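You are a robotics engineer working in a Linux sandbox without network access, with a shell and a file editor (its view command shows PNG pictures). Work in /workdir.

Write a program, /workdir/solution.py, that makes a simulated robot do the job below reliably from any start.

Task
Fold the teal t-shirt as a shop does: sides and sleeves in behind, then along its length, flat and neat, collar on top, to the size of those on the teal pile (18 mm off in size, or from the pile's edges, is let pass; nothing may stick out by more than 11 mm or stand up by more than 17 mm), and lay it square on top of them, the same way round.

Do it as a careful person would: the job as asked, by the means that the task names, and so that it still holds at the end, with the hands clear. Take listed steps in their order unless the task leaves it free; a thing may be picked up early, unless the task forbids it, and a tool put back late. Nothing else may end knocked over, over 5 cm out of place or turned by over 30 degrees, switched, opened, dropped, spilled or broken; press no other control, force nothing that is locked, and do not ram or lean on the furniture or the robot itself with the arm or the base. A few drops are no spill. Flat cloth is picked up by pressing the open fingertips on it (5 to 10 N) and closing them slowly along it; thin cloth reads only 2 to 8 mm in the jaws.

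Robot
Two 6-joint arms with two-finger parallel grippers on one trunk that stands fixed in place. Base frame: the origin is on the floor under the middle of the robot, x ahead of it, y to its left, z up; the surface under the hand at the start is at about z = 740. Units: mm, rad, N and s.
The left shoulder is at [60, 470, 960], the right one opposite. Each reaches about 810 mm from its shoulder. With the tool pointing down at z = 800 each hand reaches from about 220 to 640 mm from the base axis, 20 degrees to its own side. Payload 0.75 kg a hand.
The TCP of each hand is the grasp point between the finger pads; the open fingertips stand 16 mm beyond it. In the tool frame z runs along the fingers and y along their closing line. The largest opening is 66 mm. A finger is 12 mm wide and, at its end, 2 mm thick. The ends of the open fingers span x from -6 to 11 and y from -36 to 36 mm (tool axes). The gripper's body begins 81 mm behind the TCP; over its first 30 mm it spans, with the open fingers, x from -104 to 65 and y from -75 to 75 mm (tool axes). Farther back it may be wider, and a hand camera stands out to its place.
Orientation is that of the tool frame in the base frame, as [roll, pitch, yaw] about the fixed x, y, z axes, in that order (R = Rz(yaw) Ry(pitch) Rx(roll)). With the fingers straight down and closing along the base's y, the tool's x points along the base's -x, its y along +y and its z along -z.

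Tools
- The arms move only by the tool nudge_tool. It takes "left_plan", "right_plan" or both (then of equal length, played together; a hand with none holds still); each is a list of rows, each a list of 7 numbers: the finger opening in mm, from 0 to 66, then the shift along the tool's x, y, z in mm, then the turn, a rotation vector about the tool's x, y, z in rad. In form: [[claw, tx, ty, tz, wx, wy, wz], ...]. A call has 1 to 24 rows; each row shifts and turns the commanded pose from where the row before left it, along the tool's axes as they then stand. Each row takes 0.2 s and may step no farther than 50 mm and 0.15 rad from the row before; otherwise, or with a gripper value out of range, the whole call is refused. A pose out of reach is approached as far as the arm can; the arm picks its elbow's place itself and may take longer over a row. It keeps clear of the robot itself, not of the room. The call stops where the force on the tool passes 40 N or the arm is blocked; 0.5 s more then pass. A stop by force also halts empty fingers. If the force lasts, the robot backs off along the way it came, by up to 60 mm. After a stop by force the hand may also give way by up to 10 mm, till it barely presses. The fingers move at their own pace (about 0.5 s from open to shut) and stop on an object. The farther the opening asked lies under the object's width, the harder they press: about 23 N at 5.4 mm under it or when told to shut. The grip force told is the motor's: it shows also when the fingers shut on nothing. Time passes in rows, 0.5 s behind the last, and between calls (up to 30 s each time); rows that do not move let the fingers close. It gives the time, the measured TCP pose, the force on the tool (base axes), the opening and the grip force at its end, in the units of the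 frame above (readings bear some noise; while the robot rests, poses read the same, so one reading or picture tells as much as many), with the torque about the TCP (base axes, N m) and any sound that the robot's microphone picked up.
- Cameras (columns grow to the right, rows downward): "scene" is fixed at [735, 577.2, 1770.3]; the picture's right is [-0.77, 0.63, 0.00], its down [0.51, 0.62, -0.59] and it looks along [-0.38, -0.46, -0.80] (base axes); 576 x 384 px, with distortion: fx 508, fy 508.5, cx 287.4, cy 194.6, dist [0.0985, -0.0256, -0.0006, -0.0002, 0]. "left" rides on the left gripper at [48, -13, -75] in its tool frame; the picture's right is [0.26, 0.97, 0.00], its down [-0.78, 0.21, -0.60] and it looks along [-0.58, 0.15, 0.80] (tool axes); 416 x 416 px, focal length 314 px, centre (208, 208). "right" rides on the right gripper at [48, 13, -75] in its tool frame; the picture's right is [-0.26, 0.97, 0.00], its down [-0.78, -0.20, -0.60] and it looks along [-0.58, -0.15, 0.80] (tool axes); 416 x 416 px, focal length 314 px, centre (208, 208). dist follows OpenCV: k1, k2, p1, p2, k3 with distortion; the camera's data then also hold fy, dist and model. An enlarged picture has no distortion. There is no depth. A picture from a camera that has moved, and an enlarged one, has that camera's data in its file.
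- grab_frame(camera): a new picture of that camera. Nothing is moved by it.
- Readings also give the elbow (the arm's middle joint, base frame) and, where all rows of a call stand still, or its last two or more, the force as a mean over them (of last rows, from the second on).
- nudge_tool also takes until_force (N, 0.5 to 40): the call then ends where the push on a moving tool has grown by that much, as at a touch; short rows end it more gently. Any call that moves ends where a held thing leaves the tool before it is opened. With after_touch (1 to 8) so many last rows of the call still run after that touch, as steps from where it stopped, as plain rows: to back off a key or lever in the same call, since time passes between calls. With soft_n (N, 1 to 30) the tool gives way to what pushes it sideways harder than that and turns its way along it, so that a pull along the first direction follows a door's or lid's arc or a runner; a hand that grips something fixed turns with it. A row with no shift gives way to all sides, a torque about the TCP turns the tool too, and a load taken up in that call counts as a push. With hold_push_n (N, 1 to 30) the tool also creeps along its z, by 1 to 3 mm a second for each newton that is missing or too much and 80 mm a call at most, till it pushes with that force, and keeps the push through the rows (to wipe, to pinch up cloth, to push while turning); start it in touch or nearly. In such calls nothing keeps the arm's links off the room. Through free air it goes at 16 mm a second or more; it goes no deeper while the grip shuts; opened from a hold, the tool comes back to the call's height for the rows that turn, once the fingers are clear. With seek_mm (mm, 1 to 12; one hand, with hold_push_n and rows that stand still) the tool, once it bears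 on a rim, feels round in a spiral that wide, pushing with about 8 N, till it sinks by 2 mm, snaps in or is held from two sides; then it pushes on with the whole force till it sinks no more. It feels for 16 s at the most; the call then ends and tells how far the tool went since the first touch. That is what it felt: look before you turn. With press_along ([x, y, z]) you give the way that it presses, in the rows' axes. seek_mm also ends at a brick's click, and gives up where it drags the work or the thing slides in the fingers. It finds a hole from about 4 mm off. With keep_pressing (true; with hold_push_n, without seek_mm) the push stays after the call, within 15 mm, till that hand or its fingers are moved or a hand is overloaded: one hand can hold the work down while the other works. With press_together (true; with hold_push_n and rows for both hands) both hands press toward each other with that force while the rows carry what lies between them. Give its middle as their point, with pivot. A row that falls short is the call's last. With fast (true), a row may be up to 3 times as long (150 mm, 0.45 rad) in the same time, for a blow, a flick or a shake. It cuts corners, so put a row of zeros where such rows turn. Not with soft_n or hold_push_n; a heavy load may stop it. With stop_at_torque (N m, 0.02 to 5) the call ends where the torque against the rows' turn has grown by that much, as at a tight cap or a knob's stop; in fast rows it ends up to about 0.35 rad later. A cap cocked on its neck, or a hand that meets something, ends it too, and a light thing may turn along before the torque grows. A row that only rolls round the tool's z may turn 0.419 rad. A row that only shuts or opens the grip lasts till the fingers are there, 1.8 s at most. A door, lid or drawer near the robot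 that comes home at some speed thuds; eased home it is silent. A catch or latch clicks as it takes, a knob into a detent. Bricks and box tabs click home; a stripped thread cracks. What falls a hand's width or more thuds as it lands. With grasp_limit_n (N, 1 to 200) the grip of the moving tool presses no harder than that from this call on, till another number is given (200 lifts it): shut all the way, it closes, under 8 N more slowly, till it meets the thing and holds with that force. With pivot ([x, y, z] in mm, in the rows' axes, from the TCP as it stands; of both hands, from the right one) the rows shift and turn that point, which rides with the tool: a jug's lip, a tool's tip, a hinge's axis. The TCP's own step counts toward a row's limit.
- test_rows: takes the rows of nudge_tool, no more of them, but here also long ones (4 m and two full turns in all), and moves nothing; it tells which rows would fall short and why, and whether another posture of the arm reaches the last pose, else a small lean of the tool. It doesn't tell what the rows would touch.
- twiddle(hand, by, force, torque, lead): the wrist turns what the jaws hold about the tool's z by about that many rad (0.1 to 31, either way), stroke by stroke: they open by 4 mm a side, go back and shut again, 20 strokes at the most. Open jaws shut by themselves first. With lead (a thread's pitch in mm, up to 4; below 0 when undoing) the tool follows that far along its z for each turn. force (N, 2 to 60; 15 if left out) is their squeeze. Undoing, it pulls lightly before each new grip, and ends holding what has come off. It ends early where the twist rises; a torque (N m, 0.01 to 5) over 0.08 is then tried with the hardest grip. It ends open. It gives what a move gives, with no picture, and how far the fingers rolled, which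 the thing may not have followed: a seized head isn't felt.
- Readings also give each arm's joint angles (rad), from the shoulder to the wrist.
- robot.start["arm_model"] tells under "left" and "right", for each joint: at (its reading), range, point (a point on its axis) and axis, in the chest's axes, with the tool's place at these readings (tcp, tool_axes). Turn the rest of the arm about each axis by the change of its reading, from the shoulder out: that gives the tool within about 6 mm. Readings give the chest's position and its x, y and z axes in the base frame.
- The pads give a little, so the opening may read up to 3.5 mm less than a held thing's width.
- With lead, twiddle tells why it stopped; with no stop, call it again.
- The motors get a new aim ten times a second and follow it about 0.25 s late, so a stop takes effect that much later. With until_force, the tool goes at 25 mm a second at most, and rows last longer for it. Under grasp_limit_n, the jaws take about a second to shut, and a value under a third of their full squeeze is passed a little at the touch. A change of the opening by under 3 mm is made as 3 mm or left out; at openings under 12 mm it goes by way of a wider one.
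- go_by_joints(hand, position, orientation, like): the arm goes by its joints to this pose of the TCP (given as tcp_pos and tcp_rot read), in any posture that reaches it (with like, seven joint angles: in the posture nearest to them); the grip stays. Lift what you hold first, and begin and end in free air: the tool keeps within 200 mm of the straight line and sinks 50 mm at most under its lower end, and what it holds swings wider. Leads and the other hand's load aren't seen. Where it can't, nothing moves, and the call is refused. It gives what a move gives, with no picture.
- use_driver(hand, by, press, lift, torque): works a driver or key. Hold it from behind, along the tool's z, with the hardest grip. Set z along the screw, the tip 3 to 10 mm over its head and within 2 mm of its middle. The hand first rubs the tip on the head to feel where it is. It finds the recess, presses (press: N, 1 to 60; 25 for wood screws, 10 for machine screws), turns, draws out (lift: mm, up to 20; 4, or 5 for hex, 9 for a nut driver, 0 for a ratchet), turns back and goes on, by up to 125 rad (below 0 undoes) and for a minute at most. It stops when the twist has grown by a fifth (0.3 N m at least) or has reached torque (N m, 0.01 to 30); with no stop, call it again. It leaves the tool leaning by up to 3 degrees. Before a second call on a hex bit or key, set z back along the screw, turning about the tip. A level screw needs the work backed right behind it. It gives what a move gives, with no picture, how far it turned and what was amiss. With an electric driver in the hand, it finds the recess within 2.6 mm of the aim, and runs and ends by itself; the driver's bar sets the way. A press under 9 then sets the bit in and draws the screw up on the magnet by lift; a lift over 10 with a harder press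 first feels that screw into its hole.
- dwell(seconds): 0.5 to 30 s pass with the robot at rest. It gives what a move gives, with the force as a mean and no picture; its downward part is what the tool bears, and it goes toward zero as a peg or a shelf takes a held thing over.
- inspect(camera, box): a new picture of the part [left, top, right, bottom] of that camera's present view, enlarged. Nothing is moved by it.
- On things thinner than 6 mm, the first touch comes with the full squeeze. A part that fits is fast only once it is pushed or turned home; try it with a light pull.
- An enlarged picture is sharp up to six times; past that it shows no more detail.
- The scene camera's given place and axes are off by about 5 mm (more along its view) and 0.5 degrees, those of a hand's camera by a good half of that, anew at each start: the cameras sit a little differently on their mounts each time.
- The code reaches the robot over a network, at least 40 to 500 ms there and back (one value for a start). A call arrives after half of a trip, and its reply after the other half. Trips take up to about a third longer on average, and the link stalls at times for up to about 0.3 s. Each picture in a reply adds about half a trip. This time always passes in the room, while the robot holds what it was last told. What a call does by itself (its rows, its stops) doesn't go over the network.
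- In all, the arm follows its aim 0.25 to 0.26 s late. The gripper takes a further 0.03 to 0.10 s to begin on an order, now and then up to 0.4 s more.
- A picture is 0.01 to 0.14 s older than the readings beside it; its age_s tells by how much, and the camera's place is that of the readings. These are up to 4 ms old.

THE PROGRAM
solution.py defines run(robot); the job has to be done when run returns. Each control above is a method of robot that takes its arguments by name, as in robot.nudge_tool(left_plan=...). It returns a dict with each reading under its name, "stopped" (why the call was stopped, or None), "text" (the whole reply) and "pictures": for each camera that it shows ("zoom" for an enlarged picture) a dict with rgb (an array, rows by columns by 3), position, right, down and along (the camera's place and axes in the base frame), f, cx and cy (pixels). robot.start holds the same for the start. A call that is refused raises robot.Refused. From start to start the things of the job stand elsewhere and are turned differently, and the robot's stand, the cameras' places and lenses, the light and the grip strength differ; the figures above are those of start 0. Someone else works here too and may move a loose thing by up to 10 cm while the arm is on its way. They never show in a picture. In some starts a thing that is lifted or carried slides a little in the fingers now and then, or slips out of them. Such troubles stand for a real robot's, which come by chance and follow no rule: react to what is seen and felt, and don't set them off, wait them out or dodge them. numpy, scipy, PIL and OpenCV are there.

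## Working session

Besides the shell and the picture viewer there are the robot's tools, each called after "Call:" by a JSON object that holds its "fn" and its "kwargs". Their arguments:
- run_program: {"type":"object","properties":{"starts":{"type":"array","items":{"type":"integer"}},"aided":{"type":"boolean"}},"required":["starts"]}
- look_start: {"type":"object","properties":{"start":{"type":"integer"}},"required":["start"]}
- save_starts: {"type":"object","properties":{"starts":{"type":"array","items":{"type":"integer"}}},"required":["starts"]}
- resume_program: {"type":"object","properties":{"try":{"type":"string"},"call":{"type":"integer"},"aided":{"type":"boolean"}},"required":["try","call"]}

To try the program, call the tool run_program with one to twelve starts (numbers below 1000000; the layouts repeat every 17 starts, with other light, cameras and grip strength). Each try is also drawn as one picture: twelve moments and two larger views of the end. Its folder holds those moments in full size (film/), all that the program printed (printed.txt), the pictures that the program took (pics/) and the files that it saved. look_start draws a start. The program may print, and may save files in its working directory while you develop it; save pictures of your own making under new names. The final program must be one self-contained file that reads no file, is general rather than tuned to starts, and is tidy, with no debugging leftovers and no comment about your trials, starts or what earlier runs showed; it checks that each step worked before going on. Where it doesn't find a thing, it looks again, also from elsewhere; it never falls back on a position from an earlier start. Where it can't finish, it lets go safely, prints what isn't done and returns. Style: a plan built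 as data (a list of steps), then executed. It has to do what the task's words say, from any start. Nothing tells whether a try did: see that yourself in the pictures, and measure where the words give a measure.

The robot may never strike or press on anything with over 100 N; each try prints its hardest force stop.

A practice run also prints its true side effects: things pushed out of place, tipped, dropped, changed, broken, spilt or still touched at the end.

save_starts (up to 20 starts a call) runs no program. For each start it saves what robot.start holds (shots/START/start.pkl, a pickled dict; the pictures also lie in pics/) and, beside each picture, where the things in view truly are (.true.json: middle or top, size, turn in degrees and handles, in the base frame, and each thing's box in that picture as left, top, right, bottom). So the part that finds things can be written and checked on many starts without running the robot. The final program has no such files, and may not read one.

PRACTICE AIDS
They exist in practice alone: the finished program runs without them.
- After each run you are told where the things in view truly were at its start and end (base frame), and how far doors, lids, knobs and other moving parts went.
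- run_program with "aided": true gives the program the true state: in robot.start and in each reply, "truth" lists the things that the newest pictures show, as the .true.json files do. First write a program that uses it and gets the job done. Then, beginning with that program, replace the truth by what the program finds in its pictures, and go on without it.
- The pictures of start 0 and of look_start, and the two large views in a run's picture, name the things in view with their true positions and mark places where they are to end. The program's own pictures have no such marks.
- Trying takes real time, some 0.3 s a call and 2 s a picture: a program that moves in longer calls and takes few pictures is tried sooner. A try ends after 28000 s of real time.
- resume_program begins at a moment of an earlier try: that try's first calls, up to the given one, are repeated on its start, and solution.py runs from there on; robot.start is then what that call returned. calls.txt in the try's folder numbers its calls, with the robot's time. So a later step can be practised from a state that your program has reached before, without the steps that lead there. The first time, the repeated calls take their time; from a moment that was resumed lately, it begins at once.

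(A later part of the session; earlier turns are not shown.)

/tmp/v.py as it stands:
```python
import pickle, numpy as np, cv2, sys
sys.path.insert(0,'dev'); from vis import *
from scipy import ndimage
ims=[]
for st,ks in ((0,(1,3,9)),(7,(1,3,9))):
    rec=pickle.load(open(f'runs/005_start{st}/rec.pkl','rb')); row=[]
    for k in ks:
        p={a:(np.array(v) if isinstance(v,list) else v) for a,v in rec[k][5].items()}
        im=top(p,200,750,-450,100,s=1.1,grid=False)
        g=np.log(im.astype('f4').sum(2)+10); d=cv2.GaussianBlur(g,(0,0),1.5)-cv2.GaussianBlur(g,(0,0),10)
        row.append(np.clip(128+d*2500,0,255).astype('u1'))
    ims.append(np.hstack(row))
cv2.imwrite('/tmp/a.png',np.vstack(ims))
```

```bash
cd /workdir; cat d3/a.py d3/b.py
```

```text
"""Folds the teal t-shirt as a shop does and lays it on the teal pile.

The hands spread the shirt face up, tuck each side in behind, and fold the strip along its length as they lay it
on the pile. The pile lies beyond the left hand's reach, so the right hand slides it near and back again.
"""
import re

import numpy as np
import cv2
from scipy import ndimage, optimize
from scipy.spatial.transform import Rotation


class Trouble(Exception):
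    """A step did not have its effect."""


def expect(condition, otherwise):
    if not condition:
        raise Trouble(otherwise)


# ---------------------------------------------------------------- the arms' geometry

HANDS = ('left', 'right')
SIDE = {'left': 1, 'right': -1}
OTHER = {'left': 'right', 'right': 'left'}
UP = np.array([0., 0., 1.])
TABLE, TRUNK_FRONT, TRUNK_TOP = 740., 172., 830.
SHOULDER = {'left': np.array([60., 470., 960.]), 'right': np.array([60., -470., 960.])}
UPPER_ARM, FOREARM, WRIST, BEND = 305.85, 300., 199.7, 0.196
LIMITS = np.array([[-2.95, 2.95], [-1.7, 1.19], [0.57, 3.], [-2.3, 2.3], [0.22, 2.1], [-2.9, 2.9]])
FINGERTIP, OPEN = 16., 66.
GRIPPER_BODY = np.array([[x, s * y, z] for x, y, z in ((-104, 35, -81), (70, 35, -70), (20, 70, -81), (-20, 70, -81))
                         for s in (1, -1)], float)
CAMERA = {'left': (np.array([48., -13., -75.]), np.array([[.26, .97, 0.], [-.78, .21, -.6], [-.58, .15, .8]]).T),
          'right': (np.array([48., 13., -75.]), np.array([[-.26, .97, 0.], [-.78, -.2, -.6], [-.58, -.15, .8]]).T)}


def unit(v):
    v = np.asarray(v, float)
    return v / max(np.linalg.norm(v), 1e-9)


def way(angle):
    return np.array([np.cos(angle), np.sin(angle)])


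def angle_of(v):
    return float(np.arctan2(v[1], v[0]))


def across(v):
    return np.array([-v[1], v[0]])


def wrap(angle):
    return (angle + np.pi) % (2 * np.pi) - np.pi


def spin(v, angle):
    c, s = np.cos(angle), np.sin(angle)
    return np.stack([v[..., 0] * c - v[..., 1] * s, v[..., 0] * s + v[..., 1] * c], -1)


def turn(vector):
    return Rotation.from_rotvec(vector).as_matrix()


def at(xy, height):
    return np.array([xy[0], xy[1], TABLE + height])


def azimuth(hand, p):
    return angle_of(np.asarray(p[:2]) - SHOULDER[hand][:2])


def pose(p, lean=(0., 0.), yaw=0.):
    """A tool pose as six numbers: its place, the way its fingers lean from straight down, and its yaw."""
    return np.array([*p, *lean, yaw], float)


def shift(xy=(0., 0.), rise=0.):
    return pose([*xy, rise])


def axes(q):
    return turn([q[4], -q[3], 0.]) @ turn([0., 0., q[5]]) @ np.diag([-1., 1., -1.])


def fingertips(q):
    return q[:3] + FINGERTIP * axes(q)[:, 2]


def pose_of(hand, p, rot):
    z = rot[:, 2]
    lean = unit(z[:2]) * np.arccos(np.clip(-z[2], -1, 1))
    y = turn([lean[1], -lean[0], 0.]).T @ rot[:, 1]
    ahead = azimuth(hand, p - WRIST * z)
    return pose(p, lean, ahead + wrap(angle_of(y) - np.pi / 2 - ahead))


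def joints(hand, q):
    """The arm's joint angles at a pose, or None beyond its reach."""
    rot = axes(q)
    w = q[:3] - rot[:, 2] * WRIST - SHOULDER[hand]
    d = np.linalg.norm(w)
    if not 60 < d < UPPER_ARM + FOREARM - 0.5:
        return None
    rise = np.arctan2(w[2], np.hypot(w[0], w[1]))
    upper = rise + np.arccos((UPPER_ARM ** 2 + d * d - FOREARM ** 2) / (2 * UPPER_ARM * d))
    fore = rise - np.arccos((FOREARM ** 2 + d * d - UPPER_ARM ** 2) / (2 * FOREARM * d))
    m = (turn([0., 0., angle_of(w)]) @ turn([0., -fore, 0.])).T @ rot @ np.array([[0, 0, -1.], [0, 1, 0], [1, 0, 0]])
    wrist = np.arctan2(m[1, 0], -m[2, 0]), np.arccos(np.clip(m[0, 0], -1, 1)), np.arctan2(m[0, 1], m[0, 2])
    return np.array([angle_of(w), np.pi / 2 - upper - BEND, upper + BEND - fore, *wrist])


def tool_at(shoulder, j):
    """The TCP's place and axes at these joint angles; takes one posture or many."""
    base, upper, fore = j[..., 0], j[..., 1] + BEND, j[..., 1] + j[..., 2] - np.pi / 2
    out = UPPER_ARM * np.sin(upper) + FOREARM * np.cos(fore)
    wrist = np.stack([out * np.cos(base), out * np.sin(base), UPPER_ARM * np.cos(upper) - FOREARM * np.sin(fore)], -1)
    rot = (Rotation.from_euler('ZY', np.stack([base, fore], -1)) * Rotation.from_euler('XYX', j[..., 3:])).as_matrix()
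    rot = rot @ np.array([[0, 0, 1.], [0, 1, 0], [-1, 0, 0]])
    return shoulder + wrist + WRIST * rot[..., 2], rot


def with_offsets(hand, q, offsets):
    """The pose that the tool has if the joints stand off by these angles."""
    j = joints(hand, q)
    if j is None:
        return q
    moved = pose_of(hand, *tool_at(SHOULDER[hand], j + offsets))
    moved[5] = q[5] + wrap(moved[5] - q[5])
    return moved


def reaches(hand, q):
    """Whether the arm gets to a pose within its joints' ranges and with the gripper clear of the trunk."""
    j, body = joints(hand, q), q[:3] + GRIPPER_BODY @ axes(q).T
    room = np.hypot(np.maximum(body[:, 0] - TRUNK_FRONT, 0), np.maximum(body[:, 2] - TRUNK_TOP, 0)).min()
    return j is not None and (LIMITS[:, 0] < j).all() and (j < LIMITS[:, 1]).all() and room > 12


def leaning_out(hand, xy, posed):
    """The first pose that the arm reaches as the lean that is added to it grows outward, or else the nearest."""
    outward, tried = way(azimuth(hand, xy)), []
    for extra in np.arange(0., 2.2, 0.02):
        q = posed(extra * outward)
        j = joints(hand, q)
        if j is not None and j[1] < LIMITS[1, 1] and j[2] > LIMITS[2, 0] and j[4] < LIMITS[4, 1]:
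            return q
        tried.append(q)
    return min(tried, key=lambda q: np.linalg.norm(q[:3] - WRIST * axes(q)[:, 2] - SHOULDER[hand]))


def within_reach(hand, q):
    return leaning_out(hand, q, lambda extra: pose(q[:3], q[3:5] + extra, q[5]))


def tipped(xy, height, yaw, lean):
    """The pose with the fingertips at this place."""
    q = pose(at(xy, height), lean, yaw)
    return q - pose(FINGERTIP * axes(q)[:, 2])


def fingers_at(hand, xy, height, yaw, lean=(0., 0.)):
    """The pose with the fingertips at this place, leaning outward as far as the arm needs."""
    return leaning_out(hand, xy, lambda extra: tipped(xy, height, yaw, lean + extra))


def aloft(hand, p, yaw=None):
    """An easy pose for the hand at a place in free air."""
    ahead = azimuth(hand, p)
    return pose(p, 0.4 * way(ahead), ahead if yaw is None else yaw)


def parked(hand):
    return aloft(hand, [360, SIDE[hand] * 330, 1060])


def looking(hand, eye, target, down=None):
    """The pose that puts a hand's camera at eye, looking at a place on the table, the picture's bottom toward down."""
    eye = np.asarray(eye, float)
    along = unit(at(target, 0) - eye)
    down = np.append(way(SIDE[hand] * np.pi / 2 if down is None else down), 0.)
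    down = unit(down - along * (down @ along))
    u, _, v = np.linalg.svd(CAMERA[hand][1])
    rot = np.column_stack([np.cross(down, along), down, along]) @ (u @ v).T
    return pose_of(hand, eye - rot @ CAMERA[hand][0], rot)


def looking_down(hand, xy):
    """The pose with the camera straight over a place, which then shows between the fingers."""
    ahead = azimuth(hand, xy) - 0.25 * SIDE[hand]
    return looking(hand, [*xy, 1270.], xy + 135 * way(ahead), ahead + np.pi)


def pinch_pose(hand, xy, yaws, most_turn, height=0., least_lean=0.):
    """Level fingertips at xy, as near to one of the yaws and as upright as reach allows; None if there is no such pose."""
    ahead = azimuth(hand, xy)
    for off in (o for o in (0, .1, -.1, .2, -.2, .3, -.3, .45, -.45, .6, -.6, .9, -.9, 1.2, -1.2) if abs(o) <= most_turn):
        for tilt in np.arange(least_lean, 0.9, 0.05):
            for yaw in (ahead + wrap(y + off - ahead) for y in yaws):
                for lean in (tilt, -tilt) if tilt < 0.56 and not least_lean else (tilt,):
                    q = tipped(xy, height, yaw, lean * way(yaw))
                    if reaches(hand, q + shift(rise=40)) and reaches(hand, q + shift(rise=-12)):
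                        return q
    return None


# ---------------------------------------------------------------- seeing

CELL = 2.
CORNER = np.array([100., -900.])
MAP_SHAPE = (420, 760)
FINGER_OUTLINES = ([(0, 95), (126, 92), (126, 156), (0, 382)], [(308, 141), (416, 204), (416, 416), (328, 416), (285, 190)])
TABLE_TINT = np.array([0.35, -0.4])
EMBLEM_RADIUS = 42.


def place_of(cells):
    return CORNER + CELL * np.asarray(cells, float)


MAP = place_of(np.moveaxis(np.indices(MAP_SHAPE), 0, -1)).astype(np.float32)


def disc(radius):
    size = 2 * int(round(radius / CELL)) + 1
    return cv2.getStructuringElement(cv2.MORPH_ELLIPSE, (size, size))


def grown(mask, radius):
    return cv2.dilate(mask.astype(np.uint8), disc(radius)) > 0


def shrunk(mask, radius):
    return cv2.erode(mask.astype(np.uint8), disc(radius), borderValue=0) > 0


def blurred(image, sigma, mask=None):
    if mask is None:
        return cv2.GaussianBlur(image.astype(np.float32), (0, 0), sigma)
    return blurred(image * mask, sigma) / (blurred(mask, sigma) + 1e-4)


class View:
    """A picture of a hand's camera, with its colours as red and blue against green, and its light."""

    def __init__(self, hand, picture, q):
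        self.hand, self.joints, self.read_tcp = hand, joints(hand, q), q[:3]
        self.eye = np.array(picture['position'], float)
        self.rot = np.column_stack([picture[k] for k in ('right', 'down', 'along')]).astype(float)
        self.mount = axes(q).T @ (self.eye - q[:3]), axes(q).T @ self.rot
        self.focal, self.centre = float(picture['f']), np.array([picture['cx'], picture['cy']], float) - 0.5
        self.rgb = np.asarray(picture['rgb'])  # DEV
        clear = np.ones(picture['rgb'].shape[:2], np.uint8)
        for outline in FINGER_OUTLINES:
            cv2.fillPoly(clear, [np.array(outline, np.int32)], 0)
        self.clear = clear if hand == 'left' else clear[:, ::-1].copy()
        logs = np.log(blurred(np.asarray(picture['rgb']), 0.7) + 4)
        self.colours = np.dstack([logs[..., 0] - logs[..., 1], logs[..., 2] - logs[..., 1], logs[..., 1]])
        brown = (self.clear > 0) & (np.abs(self.colours[..., :2] - TABLE_TINT).max(2) < 0.17) & (logs[..., 1] > 3.9)
        if brown.mean() > 0.08:
            self.colours[..., :2] -= (np.median(self.colours[brown, :2], axis=0) - TABLE_TINT).astype(np.float32)

    def pixels(self, xy, height=0.):
        d = (xy - self.eye[:2]).astype(np.float32) @ self.rot[:2].astype(np.float32)
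        d += ((TABLE + height - self.eye[2]) * self.rot[2]).astype(np.float32)
        return np.where(d[..., 2:] > 1, d[..., :2] / np.maximum(d[..., 2:], 1) * self.focal + self.centre, -9).astype(np.float32)

    def rays(self, xy):
        pixels = self.pixels(xy)
        return np.column_stack([(pixels - self.centre) / self.focal, np.ones(len(pixels))])

    def from_above(self, height=0.):
        """Red, blue and light as maps of the plane at that height, and where the maps are filled."""
        pixels = self.pixels(MAP, height)
        colours = cv2.remap(self.colours, pixels, None, cv2.INTER_LINEAR, borderMode=cv2.BORDER_REPLICATE)
        steep = np.linalg.norm(MAP - self.eye[:2].astype(np.float32), axis=2) < 1.5 * (self.eye[2] - TABLE - height)
        return (*cv2.split(colours), (cv2.remap(self.clear, pixels, None, cv2.INTER_NEAREST) > 0) & steep)

    def rise(self, line, height):
        """How far cloth stands above that height along a line, seen from the side against the wall."""
        pixels = np.array([self.pixels(line, height + rise) for rise in range(90)])
        red = cv2.remap(self.colours, pixels, None, cv2.INTER_LINEAR)[..., 0]
        cloth = ndimage.binary_opening(red < np.median(red[-20:]) - 0.11, np.ones((3, 9)))
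        labels = ndimage.label(ndimage.binary_closing(cloth, np.ones((7, 1))))[0]
        return np.nonzero(np.isin(labels, labels[:15][labels[:15] > 0]))[0].max(initial=0)


def is_table(red, blue):
    return (np.abs(red - TABLE_TINT[0]) < 0.13) & (np.abs(blue - TABLE_TINT[1]) < 0.2)


def is_card(red, blue, light):
    return (red < -0.05) & (blue > -0.06) & (light > 4.2)


def is_teal(red, blue):
    return (red < 0.05) & (blue < -0.1 - 0.4 * np.maximum(red + 0.15, 0)) & (blue > -0.6)


def marks_of(view):
    """Scratches on the table and creases in flat card as a map, and the cells where they stand out."""
    red, blue, light, seen = view.from_above()
    fine = light - 3.2 - cv2.medianBlur(np.clip(light * 100 - 320, 0, 255).astype(np.uint8), 11).astype(np.float32) / 100
    marks = np.zeros(MAP_SHAPE, np.float32)
    for flat, sign in ((is_table(red, blue), 1), (is_card(red, blue, light), -1)):
        flat = shrunk(grown(flat & seen, 4), 12)
        if flat.sum() > 500:
            relief = (fine - blurred(fine, 5, flat)) * sign
            marks += np.clip(relief / (1.48 * np.median(np.abs(relief[flat]))) - 1, 0, 7) * flat
    strength = cv2.cornerMinEigenVal(marks, 5)
    cells = np.argwhere((strength == cv2.dilate(strength, disc(14))) & (strength > 0.15))
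    return marks, cells[np.argsort(-strength[tuple(cells.T)])[:50]], seen


def matches(a, b, reach, half=12):
    """Pairs of places on the maps of two views that show the same marks."""
    span, found = half + int(reach / CELL), []
    wide_a, wide_b = np.pad(a[0], span), np.pad(b[0], span)
    for i, j in a[1][b[2][tuple(a[1].T)]]:
        patch = wide_a[i + span - half:i + span + half + 1, j + span - half:j + span + half + 1]
        window = wide_b[i:i + 2 * span + 1, j:j + 2 * span + 1]
        energy = cv2.boxFilter(window ** 2, -1, patch.shape, normalize=False)[half:-half, half:-half]
        score = cv2.matchTemplate(window, patch, cv2.TM_CCORR) / np.sqrt((energy + 20) * ((patch ** 2).sum() + 20))
        u, v = np.unravel_index(score.argmax(), score.shape)
        if score[u, v] > 0.5 and 0 < min(u, v) and max(u, v) < len(score) - 1:
            peak = [(s[0] - s[2]) / (2 * (s[0] - 2 * s[1] + s[2]) - 1e-9) for s in (score[u - 1:u + 2, v], score[u, v - 1:v + 2])]
            found.append([i, j, i + u + peak[0] + half - span, j + v + peak[1] + half - span])
    found = np.array(found, np.float32).reshape(-1, 2, 2)
    if len(found) >= 5:
        fit, good = cv2.estimateAffine2D(found[:, 0].copy(), found[:, 1].copy(), ransacReprojThreshold=2.2)
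        if fit is not None and good.sum() >= 5 and np.abs(fit[:, :2] - np.eye(2)).max() < 0.25:
            return place_of(found[good[:, 0] > 0])
    return found[:0]


class Calibration:
    """Each arm's joint offsets and camera mount, found from marks that several views have in common."""
    SPREAD = np.array([*np.radians([1., .6, .6, 3., 2., 2., .3, .3, .3]), 2., 2., 2.])

    def __init__(self):
        self.values = np.zeros((2, 12))

    def offsets(self, hand):
        return (self.values[HANDS.index(hand)] * self.SPREAD)[:6]

    def cameras(self, views, values):
        own = values[[HANDS.index(v.hand) for v in views]] * self.SPREAD
        tcp, rot = tool_at(np.array([SHOULDER[v.hand] for v in views]), np.array([v.joints for v in views]) + own[:, :6])
        eye = tcp + np.einsum('nij,nj->ni', rot, np.array([v.mount[0] for v in views]) + own[:, 9:])
        return tcp, eye, rot @ turn(own[:, 6:9]) @ np.array([v.mount[1] for v in views])

    def correct(self, views):
        for view, _, eye, rot in zip(views, *self.cameras(views, self.values)):
            view.eye, view.rot = eye, rot

    def fit(self, views, reach):
        """Refines the values and returns, for each hand, how many marks agree with them."""
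        marks, owners, rays = [marks_of(v) for v in views], [], []
        for a in range(len(views)):
            for b in range(a):
                found = matches(marks[a], marks[b], reach)
                owners += [(a, b)] * len(found)
                rays += list(zip(views[a].rays(found[:, 0]), views[b].rays(found[:, 1])))
        if not owners:
            return dict.fromkeys(HANDS, 0)
        owners, rays, read = np.array(owners), np.array(rays), np.array([v.read_tcp for v in views])

        def misfit(values, loose):
            tcp, eye, rot = self.cameras(views, values.reshape(2, 12))
            ray, eye = np.einsum('nkij,nkj->nki', rot[owners], rays), eye[owners]
            hit = eye[..., :2] + ray[..., :2] * (TABLE + 0.5 - eye[..., 2:]) / ray[..., 2:]
            gap = hit[:, 0] - hit[:, 1]
            gap = gap / np.sqrt(1 + np.linalg.norm(gap, axis=1, keepdims=True) / loose) / loose ** 0.5
            return np.concatenate([gap.ravel(), values, (tcp - read).ravel() / 15])

        for loose in (6., 1.):
            result = optimize.least_squares(misfit, self.values.ravel(), args=(loose,), loss='soft_l1', max_nfev=12)
            self.values = result.x.reshape(2, 12)
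        self.correct(views)
        agree = np.linalg.norm(result.fun[:2 * len(owners)].reshape(-1, 2), axis=1) < 1.3
        log('  calib', len(owners), agree.sum(), np.degrees(self.offsets('left')).round(1), np.degrees(self.offsets('right')).round(1))  # DEV
        return {h: int(np.isin(owners[agree], [k for k, v in enumerate(views) if v.hand == h]).any(1).sum()) for h in HANDS}


class Map:
    """What several views show of the plane at one height, each place taken from the steepest view."""

    def __init__(self, views, height=0.):
        self.red, self.blue, self.light, weights = (np.zeros(MAP_SHAPE, np.float32) for _ in range(4))
        for view in views:
            *layers, seen = view.from_above(height)
            off = np.linalg.norm(MAP - view.eye[:2].astype(np.float32), axis=2)
            weight = seen / (off + 0.35 * (view.eye[2] - TABLE))
            better = weight > weights
            for ours, new in zip((self.red, self.blue, self.light, weights), (*layers, weight)):
                ours[better] = new[better]
        teal = grown(shrunk((weights > 0) & is_teal(self.red, self.blue) & (self.light < 5.45), 4), 4)
        self.cloth = ndimage.binary_fill_holes(shrunk(grown(teal, 6), 6))

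    def rims(self):
        """A band along the edges of flat card, which a pinch would catch with the cloth."""
        card, table = is_card(self.red, self.blue, self.light), is_table(self.red, self.blue)
        return grown(shrunk(card, 6), 24) & grown(shrunk(table, 4), 22)

    def pieces(self, without=False, least=4000.):
        """The separate pieces of teal cloth, the largest first."""
        count, labels, stats, _ = cv2.connectedComponentsWithStats((self.cloth & ~np.asarray(without)).astype(np.uint8))
        order = sorted(range(1, count), key=lambda k: -stats[k, 4])
        masks = [labels == k for k in order if stats[k, 4] * CELL ** 2 > least]
        return [Shape(mask, self.red) for mask in masks if np.median(self.red[mask]) < -0.12]


class Shape:
    """A piece of cloth as the map shows it."""

    def __init__(self, mask, red):
        self.mask, self.points = mask, MAP[mask].astype(float)
        self.ink = shrunk(mask, 6) & (red > np.median(red[mask]) + 0.11)
        self.middle, self.area = self.points.mean(0), mask.sum() * CELL ** 2
        contours = cv2.findContours(mask.astype(np.uint8), cv2.RETR_EXTERNAL, cv2.CHAIN_APPROX_NONE)[0]
        self.outline = place_of(max(contours, key=len)[:, 0, ::-1])

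    def tip(self, toward):
        """Where the cloth reaches farthest that way, and the way that it points there."""
        reach = self.outline @ unit(toward)
        tip = self.outline[reach > reach.max() - 3].mean(0)
        tip = self.outline[np.linalg.norm(self.outline - tip, axis=1).argmin()]
        return tip, unit(tip - self.points[np.linalg.norm(self.points - tip, axis=1) < 45].mean(0))

    def span(self, origin, along, breadth=1e4):
        """From where to where the cloth lies on a line, or in a band round it."""
        offsets = self.points - origin
        lengths = (offsets @ along)[np.abs(offsets @ across(along)) < breadth]
        expect(len(lengths) > 20, 'the cloth does not lie where it was laid')
        return np.percentile(lengths, [0.2, 99.8])

    def edges(self, origin, along, stations):
        """How far the right and the left edge lie to the left of a line, at these lengths along it."""
        return np.array([self.span(origin + along * length, across(along), 4) for length in stations]).T

    def axis(self, origin, along, stations, weights=(0.5, 0.5)):
        """The line that runs with the edges: half way between them, or with other weights nearer to one."""
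        for _ in range(3):
            slope, offset = np.polyfit(stations, np.array(weights) @ self.edges(origin, along, stations), 1)
            origin, along = origin + across(along) * offset, way(angle_of(along) + np.arctan(slope))
        return origin, along

    def box(self, near_angle):
        """The least box round the cloth: its place and turn, and its size."""
        middle, size, degrees = cv2.minAreaRect(self.outline.astype(np.float32))
        quarters = np.round((near_angle - np.radians(degrees)) / (np.pi / 2))
        return np.array([*middle, np.radians(degrees) + quarters * np.pi / 2]), np.array(size[::-1] if quarters % 2 else size)

    def emblem(self):
        """The middle of the round print on the chest, or None if it does not show."""
        stamp = disc(EMBLEM_RADIUS).astype(np.float32)
        share = cv2.filter2D(self.ink.astype(np.float32), -1, stamp / stamp.sum())
        return MAP[share > share.max() - 0.04].mean(0).astype(float) if share.max() > 0.55 else None
```

```bash
cd /workdir; cat d3/c.py d3/d.py d3/dev.py d3/v.py; cat mk.sh
```

```text
# ---------------------------------------------------------------- moving

CLOSING = (1, 1, 1, 0.7, 0.35, 0)
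PLAY = np.array([9, 9, 9, 0.04, 0.04, 0.04])


def twist(a, b):
    return 20 * Rotation.from_matrix(axes(a).T @ axes(a + (b - a) / 20)).magnitude()


def row(a, b, gap):
    rot = axes(a)
    return [float(v) for v in (gap, *(rot.T @ (b - a)[:3]), *Rotation.from_matrix(rot.T @ axes(b)).as_rotvec())]


def rows_needed(legs, step, angle):
    return 1 + int(max(max(np.linalg.norm((b - a)[:3]) / step, twist(a, b) / angle) for a, b in legs.values()))


def path(*stations):
    """Turns a list of poses for both hands into a list for each hand."""
    return {h: [station[h] for station in stations] for h in stations[0]}


class Arms:
    """Moves the hands along true poses in the base frame, and looks through their cameras."""

    def __init__(self, robot):
        self.robot, self.reading, self.calibration = robot, robot.start, Calibration()
        self.command = {h: self.read(h) for h in HANDS}
        self.gap = dict.fromkeys(HANDS, OPEN)

    def read(self, hand):
        rot = Rotation.from_euler('xyz', self.reading[hand + '_tcp_rot']).as_matrix()
        return pose_of(hand, np.array(self.reading[hand + '_tcp_pos'], float), rot)

    def where(self, hand):
        return with_offsets(hand, self.read(hand), self.calibration.offsets(hand))

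    def aim(self, hand, rise=0.):
        return with_offsets(hand, self.command[hand], self.calibration.offsets(hand)) + shift(rise=rise)

    def command_for(self, hand, q):
        return with_offsets(hand, within_reach(hand, q), -self.calibration.offsets(hand))

    def held(self, hand):
        """How thick the cloth in a hand is."""
        gap = self.reading[hand + '_finger_gap']
        return gap if self.gap[hand] == 0 and gap < 22 else 0.

    def holds(self, hand, least=1.):
        return self.held(hand) > least

    def catch_up(self, hand):
        """Where a row falls short, the robot's command stays behind the one that is kept here."""
        lag = self.read(hand) - self.command[hand]
        lag[5] = wrap(lag[5])
        self.command[hand] += lag - np.clip(lag, -PLAY, PLAY)

    def view(self, hand):
        view = View(hand, self.robot.grab_frame(camera=hand)['pictures'][hand], self.read(hand))
        self.calibration.correct([view])
        self.catch_up(hand)
        keep_view(view)  # DEV
        return view

    def look(self, **poses):
        self.move(gaps=dict.fromkeys(poses, OPEN), **poses)
        return [self.view(h) for h in poses]

    def in_rows(self, steps):
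        """The steps from the present command on, those that are too long for one row in parts."""
        before, parts = self.command, []
        for step in steps:
            count = rows_needed({h: (before[h], q) for h, (q, _) in step.items()}, 49, 0.142)
            parts += [{h: (before[h] + (q - before[h]) * k / count, gap) for h, (q, gap) in step.items()}
                      for k in range(1, count + 1)]
            before = {h: q for h, (q, _) in step.items()}
        return parts

    def play(self, tracks, push=None):
        """Plays equally long lists of (commanded pose, gap), one for each hand named; with push, pressing down."""
        steps, shortfalls = [dict(zip(tracks, step)) for step in zip(*tracks.values())], 0
        while steps:
            steps, call = self.in_rows(steps), {}
            for hand in tracks:
                poses = [self.command[hand]] + [step[hand][0] for step in steps[:24]]
                call[hand + '_plan'] = [row(a, b, step[hand][1]) for a, b, step in zip(poses, poses[1:], steps)]
            if push:
                down = unit(sum(axes(self.command[h]).T @ -UP for h in tracks))
                call.update(hold_push_n=push, press_along=[float(v) for v in down])
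            try:
                self.reading = self.robot.nudge_tool(**call)
            except self.robot.Refused as refusal:
                raise Trouble(f'a move was refused: {refusal}')
            short = dict(re.findall(r'(left|right) hand out of reach.*?row (\d+)', self.reading['text']))
            done = min([24, len(steps), *map(int, short.values())])
            for hand, (q, gap) in steps[done - 1].items():
                self.command[hand], self.gap[hand] = q.copy(), gap
            note_move(self, tracks, 60 * len(short))  # DEV
            if self.reading['stopped']:
                self.command.update({h: self.read(h) for h in tracks})
                raise Trouble(self.reading['stopped'])
            for hand in short:
                self.catch_up(hand)
            shortfalls += bool(short)
            expect(shortfalls < 6, 'a hand fell short of its aim')
            steps = steps[done + (bool(short) and len(steps) > done + 1):]

    def move(self, step=45., gaps=None, rest=0, push=None, **paths):
        """Takes the hands together through lists of poses; the fingers go to gaps as they set off."""
        gaps = {h: (gaps or {}).get(h, self.gap[h]) for h in paths}
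        paths = {h: [self.aim(h)] + list(np.atleast_2d(p)) for h, p in paths.items()}
        tracks = {h: [] for h in paths}
        for leg in range(len(next(iter(paths.values()))) - 1):
            ends = {h: (p[leg], p[leg + 1]) for h, p in paths.items()}
            count = rows_needed(ends, step, 0.125)
            for hand, (a, b) in ends.items():
                tracks[hand] += [(self.command_for(hand, a + (b - a) * k / count), gaps[hand]) for k in range(1, count + 1)]
        self.play({h: track + track[-1:] * rest for h, track in tracks.items()}, push)

    def carry(self, step=45., rest=0, **paths):
        """A move in which the hands that are shut must keep their cloth."""
        self.move(step, rest=rest, **paths)
        expect(all(self.holds(h) for h in HANDS if self.gap[h] == 0), 'the cloth slipped out of a hand')

    def lags(self, **goals):
        """What the soft joints leave between the hands and their goals."""
        return {h: pose(np.clip((self.aim(h) - self.where(h))[:3], -30, 30)) for h in goals}

    def settle(self, **goals):
        self.move(**{h: goals[h] + lag for h, lag in self.lags(**goals).items()})

    def pinch(self, width, push, **poses):
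        """Presses the open fingertips on the cloth under the poses and closes them along it."""
        wanted = poses  # DEV
        poses = {h: q - shift(3.5 * way(azimuth(h, q)) + 5.5 * q[3:5]) for h, q in poses.items()}
        self.move(gaps=dict.fromkeys(poses, width), **{h: [q + shift(rise=75), q + shift(rise=18)] for h, q in poses.items()})
        if max(np.linalg.norm((q - self.where(h))[:3]) for h, q in poses.items()) > 42:
            self.settle(**{h: q + shift(rise=18) for h, q in poses.items()})
        goals = {h: self.command[h] + pose(np.clip((q - self.where(h))[:3] + 3 * UP, [-20, -20, -38], 20)) for h, q in poses.items()}
        try:
            self.play({h: [(goal, width * share) for share in CLOSING] for h, goal in goals.items()}, push)
            shut = all(self.reading[h + '_finger_gap'] < 22 for h in poses)
        except Trouble:
            shut = False
        if not shut:
            log('   RECLOSE')  # DEV
            self.play({h: [(self.command[h] - shift(rise=8), 0.)] * 3 for h in poses})
        for hand in poses:
            self.command[hand][2] = self.read(hand)[2] - 10
            log('   pinch miss', hand, (fingertips(self.where(hand)) - fingertips(wanted[hand])).round(1), 'gap', self.reading[hand + '_finger_gap'])  # DEV

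    def grasp(self, width, poses, deeper, push=7., least=2.3):
        """Pinches, and again a little deeper with each hand that has got too little."""
        expect(all(q is not None for q in poses.values()), 'the cloth lies out of reach')
        for _ in range(3):
            self.pinch(width, push, **poses)
            poses = {h: q + shift(deeper[h]) for h, q in poses.items() if not self.holds(h, least)}
            if not poses:
                return
        expect(all(self.holds(h) for h in poses), 'the fingers did not get the cloth')

    def release(self, hands, gap, wipe=(0., 0.), rise=130.):
        """Opens the fingers while they wipe that way, then lifts them off the cloth."""
        try:
            ends = {h: self.command_for(h, self.aim(h) + shift(wipe)) - self.command[h] for h in hands}
            self.play({h: [(self.command[h] + ends[h] * gone, gap * share)
                           for gone, share in ((.25, .35), (.6, .7), (.9, 1), (1, 1))] for h in hands})
        except Trouble as trouble:
            print('while letting go:', trouble)
        self.move(gaps=dict.fromkeys(hands, gap), **{h: [self.aim(h, 40), self.aim(h, rise)] for h in hands})


class Pair:
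    """Both hands with cloth between them, placed as one; the heading is the way from the right hand to the left."""

    def __init__(self, arms):
        self.start = {h: arms.where(h) for h in HANDS}
        left, right = (fingertips(self.start[h])[:2] for h in HANDS)
        self.middle, self.span = (left + right) / 2, np.linalg.norm(left - right)
        self.heading = np.pi / 2 + wrap(angle_of(left - right) - np.pi / 2)
        log('PAIR', self.middle.round(1), round(self.span, 1), round(self.heading, 3))  # DEV

    def __call__(self, middle, heading, height, forward=0., inward=(0., 0.), keep=0., slack=0.):
        """The fingers lean forward and inward by so much, and keep this share of the slant that they pinched with."""
        line, poses = way(heading), {}
        for (hand, side), toward in zip(SIDE.items(), inward):
            start = self.start[hand]
            square = np.pi * np.round((start[5] - self.heading) / np.pi)
            yaw = heading + square + keep * (start[5] - self.heading - square)
            lean = -forward * across(line) - side * toward * line + keep * spin(start[3:5], heading - self.heading)
            poses[hand] = fingers_at(hand, middle + side * line * (self.span - slack) / 2, height, yaw, lean)
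        return poses


# ---------------------------------------------------------------- sliding the pile

PILE_HALF = np.array([121., 107.])
PILE_TOP, PILE_GYRATION = 41., 88.


def footprint(place, margin):
    """The map's cells under the pile when it has this place (x, y, turn)."""
    return (np.abs(spin(MAP - place[:2], -place[2])) < PILE_HALF + margin).all(2)


def beyond(v):
    return np.maximum(v, 0)


def grid(*ranges):
    return np.stack(np.meshgrid(*ranges, indexing='ij'), -1).reshape(-1, len(ranges))


def fit_pile(cloth, near, turns, margin):
    """The place at which the pile's tapering shape lies best along the cloth's outline, and how well: 1 if all round."""
    offsets = CELL * (np.moveaxis(np.indices((191, 191)), 0, -1) - 95.)
    window = np.ix_(*(np.flatnonzero(np.abs(line - at_) < 320) for line, at_ in ((MAP[:, 0, 0], near[0]), (MAP[0, :, 1], near[1]))))
    scores = []
    for angle in turns:
        along, aside = np.moveaxis(spin(offsets, 0.025 - angle), -1, 0)
        out = np.maximum(np.abs(along) - PILE_HALF[0] + 7, np.abs(aside) - PILE_HALF[1] + 9 - 0.055 * along) - margin
        inner, outer = (np.abs(out - side) < 8 for side in (-8, 8))
        stamp = inner / inner.sum() - outer / outer.sum()
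        scores.append(cv2.filter2D(cloth[window].astype(np.float32), -1, stamp, borderType=cv2.BORDER_CONSTANT))
    weights = beyond(np.array(scores) - np.max(scores) + 0.06)
    weights /= weights.sum()
    return np.array([*np.einsum('kij,ijn->n', weights, MAP[window]), weights.sum((1, 2)) @ turns]), np.max(scores)


class Push:
    """The arcs that take the pile from places to others when the right fingertips push on one of its faces."""

    def __init__(self, start, end, fence):
        start, end = np.broadcast_arrays(np.atleast_2d(start), np.atleast_2d(end))
        change = end - start
        turned = change[:, 2]
        self.travel = np.hypot(change[:, 0], change[:, 1]) / np.sinc(turned / 2 / np.pi) + 1e-6
        heading = np.arctan2(change[:, 1], change[:, 0]) - turned / 2 - start[:, 2]
        face = np.round(heading / (np.pi / 2)).astype(int)
        skew, depth, breadth = heading - face * np.pi / 2, PILE_HALF[face % 2], PILE_HALF[1 - face % 2]
        ideal_spot = (-turned / self.travel * PILE_GYRATION ** 2 - depth * np.sin(skew)) / np.cos(skew)
        spot = np.clip(ideal_spot, 52 - breadth, breadth - 52)
        share = np.linspace(0, 1, 13)[:, None]
        chord = self.travel * share * np.sinc(turned * share / 2 / np.pi)
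        course = start[:, 2] + heading + turned * share / 2
        self.places = start + np.stack([chord * np.cos(course), chord * np.sin(course), turned * share], -1)
        self.facing = self.places[..., 2] + face * np.pi / 2
        self.tips = self.places[..., :2] + spin(np.stack([-depth - 6, spot], -1), self.facing)
        slip = self.travel * (0.25 * np.abs(skew) + beyond(np.abs(skew) - 0.15))
        self.cost = (0.02 * self.travel + 1.5 * slip + 60 * beyond(np.abs(skew) - 0.35) + 8 * (spot / 60) ** 2
                     + 0.8 * beyond(np.abs(ideal_spot - spot) - 12) + 2 * self.clash(*fence))

    def clash(self, post, outward):
        """By how much the hand leaves its reach, or it or the pile meets the trunk or crosses the fence."""
        ahead = np.stack([np.cos(self.facing), np.sin(self.facing)], -1)
        wrist = np.linalg.norm(self.tips - 50 * ahead - SHOULDER['right'][:2], axis=-1)
        hand = (beyond(wrist - 595) + beyond(260 - wrist) + beyond((self.tips - post) @ outward + 25)
                + beyond(TRUNK_FRONT + 105 + 55 * beyond(ahead[..., 0]) - self.tips[..., 0]))
        corners = self.places[:, :, None, :2] + spin(PILE_HALF * grid((1, -1), (1, -1)), self.places[..., 2:])
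        pile = (beyond(TRUNK_FRONT + 45 - corners[..., 0]) + beyond((corners - post) @ outward)).max(2)
        return hand.max(0) + beyond(pile - pile[0]).max(0)


def off_goal(places, goal, weights):
    change = np.atleast_2d(places) - goal
    return np.linalg.norm(np.column_stack([spin(change[:, :2], -goal[2]), change[:, 2]]) * weights, axis=1)


def next_push(place, goal, weights, fence):
    """The best push: to a place near the goal, or to one from which a second push gets there."""
    near = goal + grid(np.arange(-24, 25, 4), np.arange(-24, 25, 4), np.arange(-.25, .26, .025))
    via = grid(np.arange(320, 581, 10), np.arange(-760, -160, 20), np.arange(-.9, .91, .06))
    second = Push(via, goal, fence)
    costs = np.append(0.5 * Push(place, near, fence).cost + 1.5 * off_goal(near, goal, weights),
                      0.3 * Push(place, via, fence).cost + 0.5 * second.cost + 0.015 * second.travel + 14)
    return Push(place, np.vstack([near, via])[costs.argmin()], fence), costs.min()


def push_pile(arms, push):
    """Pushes the bottom shirt along, stretch by stretch, with the open fingertips gliding on the table."""
    facing, tips = push.facing[:, 0], push.tips[:, 0]
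    ahead = azimuth('right', tips[6])
    yaw = facing - facing[6] + ahead + wrap(facing[6] - ahead)

    def pushing(k, back=0., height=3.):
        return fingers_at('right', tips[k] - back * way(facing[k]), height, yaw[k], 0.3 * way(facing[k]))

    if max(abs(yaw[k] - azimuth('right', pushing(k, 40)[:3] - WRIST * axes(pushing(k, 40))[:, 2])) for k in (0, 6, 12)) > 2.8:
        yaw -= np.pi * np.sign(yaw[6] - ahead)
    stations = range(0, 13, 1 if push.travel[0] > 240 else 2 if push.travel[0] > 120 else 4)
    try:
        arms.move(gaps={'right': OPEN}, right=[pushing(0, 55, 170), pushing(0, 42, 22)], left=[parked('left')] * 2)
        arms.settle(right=pushing(0, 40, 6))
        level = arms.aim('right')[2] - pushing(0, 40)[2]
        for stretch in np.array_split(stations, 1 + int(push.travel[0] / 130)) + [[12]]:
            lag = arms.lags(right=None)['right'][:2] * (0.7 if len(stretch) > 1 else 1)
            poses = [pushing(k) + shift(lag, level) for k in stretch]
            try:
                arms.move(30, push=3., right=poses)
            except Trouble:
                arms.move(20, right=[q + shift(rise=6) for q in poses])
    except Trouble as trouble:
        print('while sliding the pile:', trouble)
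    arms.command['right'][2] = arms.read('right')[2] - 3
    back = -way(facing[-1])
    arms.move(right=[arms.aim('right', 12) + shift(30 * back), arms.aim('right', 150) + shift(45 * back)])
import pickle
V={}; KEPT_VIEWS=[]; COUNT={}
def log(*a):
    with open('log.txt','a') as f:
        with np.printoptions(suppress=True,linewidth=250): print(*a,file=f)
def cell_of(xy): return (np.asarray(xy,float)-CORNER)/CELL
CENTRES=[(481,137),(368,-62),(354,35),(353,-45),(352,-45),(439,-117),(393,-25),(523,88),(456,96),(423,118),(534,77),(432,64),(552,118),(475,42),(473,42),(490,-160),(544,92)]
def layout(t): return int(np.argmin(np.linalg.norm(np.array(CENTRES)-t['centre'][:2],axis=1)))
def note_move(s,tracks,off):
    r=s.reading
    with np.printoptions(suppress=True,linewidth=250):
        log(' t',r['time_s'],r['stopped'] or '','SHORT' if off>=60 else '',*[f"| {h[0]} {s.where(h)[:3].round(0)} {s.where(h)[3:].round(2)} err {(s.read(h)-s.command[h])[:3].round(0)} F {r[h+'_ft_force']} gap {r[h+'_finger_gap']}" for h in tracks])
    for l in r['text'].split('\n'):
        if 'reach' in l or 'clear' in l or 'short' in l: log('   NOTE',l[:260])
def keep_view(v):
    KEPT_VIEWS.append(v)
    with open('views.pkl','ab') as f: pickle.dump({k:x for k,x in v.__dict__.items() if k not in ('colours','clear')},f)
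    log('  view',len(KEPT_VIEWS)-1,v.hand)
def shirt_of(r):
    for t in r.get('truth') or []:
        if t['name']=='teal t-shirt': return t
def tell(robot,cams=('right','left','scene')):
    if 'truth' not in robot.start: return
    for c in cams:
        r=robot.grab_frame(camera=c); t=shirt_of(r)
        for u in r.get('truth') or []:
            if u['name']=='folded teal t-shirt': log('  SLAB',u['centre'],u['yaw'])
        if t: log('  TRUTH',{k:t[k] for k in t if k not in ('name','box','handles')}); return t
def draw(views,name=None,height=0.,pts=(),polys=(),box=None,zoom=1):
    out=np.zeros(MAP_SHAPE+(3,),'u1'); W=np.zeros(MAP_SHAPE)
    for v in views:
        seen=v.from_above(height)[3]; w=seen/(np.linalg.norm(MAP-v.eye[:2],axis=2)+0.35*(v.eye[2]-TABLE))
        im=cv2.remap(np.ascontiguousarray(v.rgb),v.pixels(MAP,height),None,cv2.INTER_LINEAR); b=w>W; out[b]=im[b]; W[b]=w[b]
    out=cv2.resize(out,None,fx=zoom,fy=zoom,interpolation=cv2.INTER_CUBIC)
    c=lambda p:tuple(int(round((t+.5)*zoom-.5)) for t in cell_of(p[:2])[::-1])
    for x in range(200,900,100):
        for y in range(-800,600,100): cv2.circle(out,c((x,y)),1 if y and x!=400 else 2,(255,255,0),-1)
    for k,p in enumerate(pts): cv2.circle(out,c(p),3,[(255,0,0),(255,0,255),(0,0,255),(255,255,255)][k%4],1)
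    for k,P in enumerate(polys): cv2.polylines(out,[np.array([c(p) for p in P],'i4')],True,[(255,0,0),(255,0,255),(0,0,255)][k%3],1)
    if box is not None:
        (i0,j0),(i1,j1)=(np.clip(cell_of(b),0,None).astype(int)*zoom for b in (box[:2],box[2:])); out=out[i0:i1,j0:j1]
    out=np.ascontiguousarray(out[::-1,::-1])
    if name: cv2.imwrite(name,out[...,::-1])
    return out
def numbered(name):
    COUNT[name]=COUNT.get(name,-1)+1; return name+('_%d'%COUNT[name] if COUNT[name] else '')
def record(job,views,name,middle=0.):
    t=tell(job.arms.robot,(views[-1].hand,)) if name!='m2' else None
    draw(views,numbered(name)+'.png',zoom=2,box=np.array([170,-340+middle,770,340+middle]),pts=[np.array(c[:2]) for c in t['own_corners']+[t['neck']]] if t else [])
def outline_at(p): return [p[:2]+spin(np.array(k)*[122,107.5],p[2]) for k in ((1,1),(1,-1),(-1,-1),(-1,1))]
def record_pile(job,views,size):
    log('PILE',job.pile.round(2),np.round(size,2)); tell(job.arms.robot,('right',))
    draw(views,numbered('p')+'.png',52 if job.on_pile else 36,zoom=2,box=np.array([*(job.pile[:2]-190),*(job.pile[:2]+190)]),polys=[outline_at(job.pile)])
def zoom(robot,name,p,half=(85,70)):
    c=robot.start['pictures']['scene']
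    d=np.asarray(p,float)-c['position']; x,y=np.array([d@c['right'],d@c['down']])/(d@c['along'])*c['f']+[c['cx'],c['cy']]
    x,y=np.clip(x,half[0],575-half[0]),np.clip(y,half[1],383-half[1]); r=robot.inspect(camera='scene',box=[int(x-half[0]),int(y-half[1]),int(x+half[0]),int(y+half[1])])
    cv2.imwrite(numbered(name)+'.png',r['pictures']['zoom']['rgb'][...,::-1]); t=shirt_of(r)
    if t: log('  TRUTH',name,{k:t[k] for k in t if k not in ('name','box','handles')})
def record_packet(job,views,place,top,name):
    draw(views,numbered(name)+'.png',top+14,zoom=3,box=np.array([*(place[:2]-180),*(place[:2]+180)]),polys=[outline_at(place)])
    s=min(Map(views,top+12).pieces(),key=lambda p:np.linalg.norm(p.middle-place[:2])); u=way(place[2]); e=s.emblem()
    log('PACKET',name,place.round(2),'len',s.span(place[:2],u).round(),'edges',*s.edges(place[:2],u,np.arange(-90,91,30)).round(),'emblem',None if e is None else spin(e-place[:2],-place[2]).round())
    zoom(job.arms.robot,name+'z',at(place[:2],top+20),(70,58))
def finish(job):
    log('HOME',job.home,job.pile); tell(job.arms.robot)
def choose_variant(robot):
    L=layout(shirt_of(robot.start)) if shirt_of(robot.start) else -1; V.update(variant(ORDER.index(L) if L in ORDER else 0)); log('layout',L,V)
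ORDER=[0,1,2,3,5,7,8,10,11,12,14,16]
STYLES=[(0.,((150,3),(96,3))),(-.45,((150,-6),(108,-6))),(.5,((150,-4),(114,0),(94,10))),(-.25,((150,4),(88,4)))]
def variant(n):
    faults={1:[('f1',None),('f0',None)],4:[('hem','left'),('face',None)],7:[('sleeves','left'),('hem','right'),('f0',None)]}.get(n,[])
    k=[0,0,1,2,0,3,0,0,1,2,3,0][n]
    return dict(faults=faults,style=k,style2=(k+(1,2,3)[n%3])%4,depth=(0,-12)[n%2],rest=(0,2)[n//2%2])
def fault(job,name):
    if V['faults'] and V['faults'][0][0]==name:
        hand=V['faults'].pop(0)[1]
        if hand:
            job.arms.move(gaps={hand:30.},rest=2,**{hand:job.arms.aim(hand)}); job.arms.move(gaps={hand:0.},rest=4,**{hand:job.arms.aim(hand)})
        raise Trouble('test fault '+name)
#!/bin/bash
cd /workdir; cat "$@" > solution.py; python3 -m py_compile solution.py && date
```

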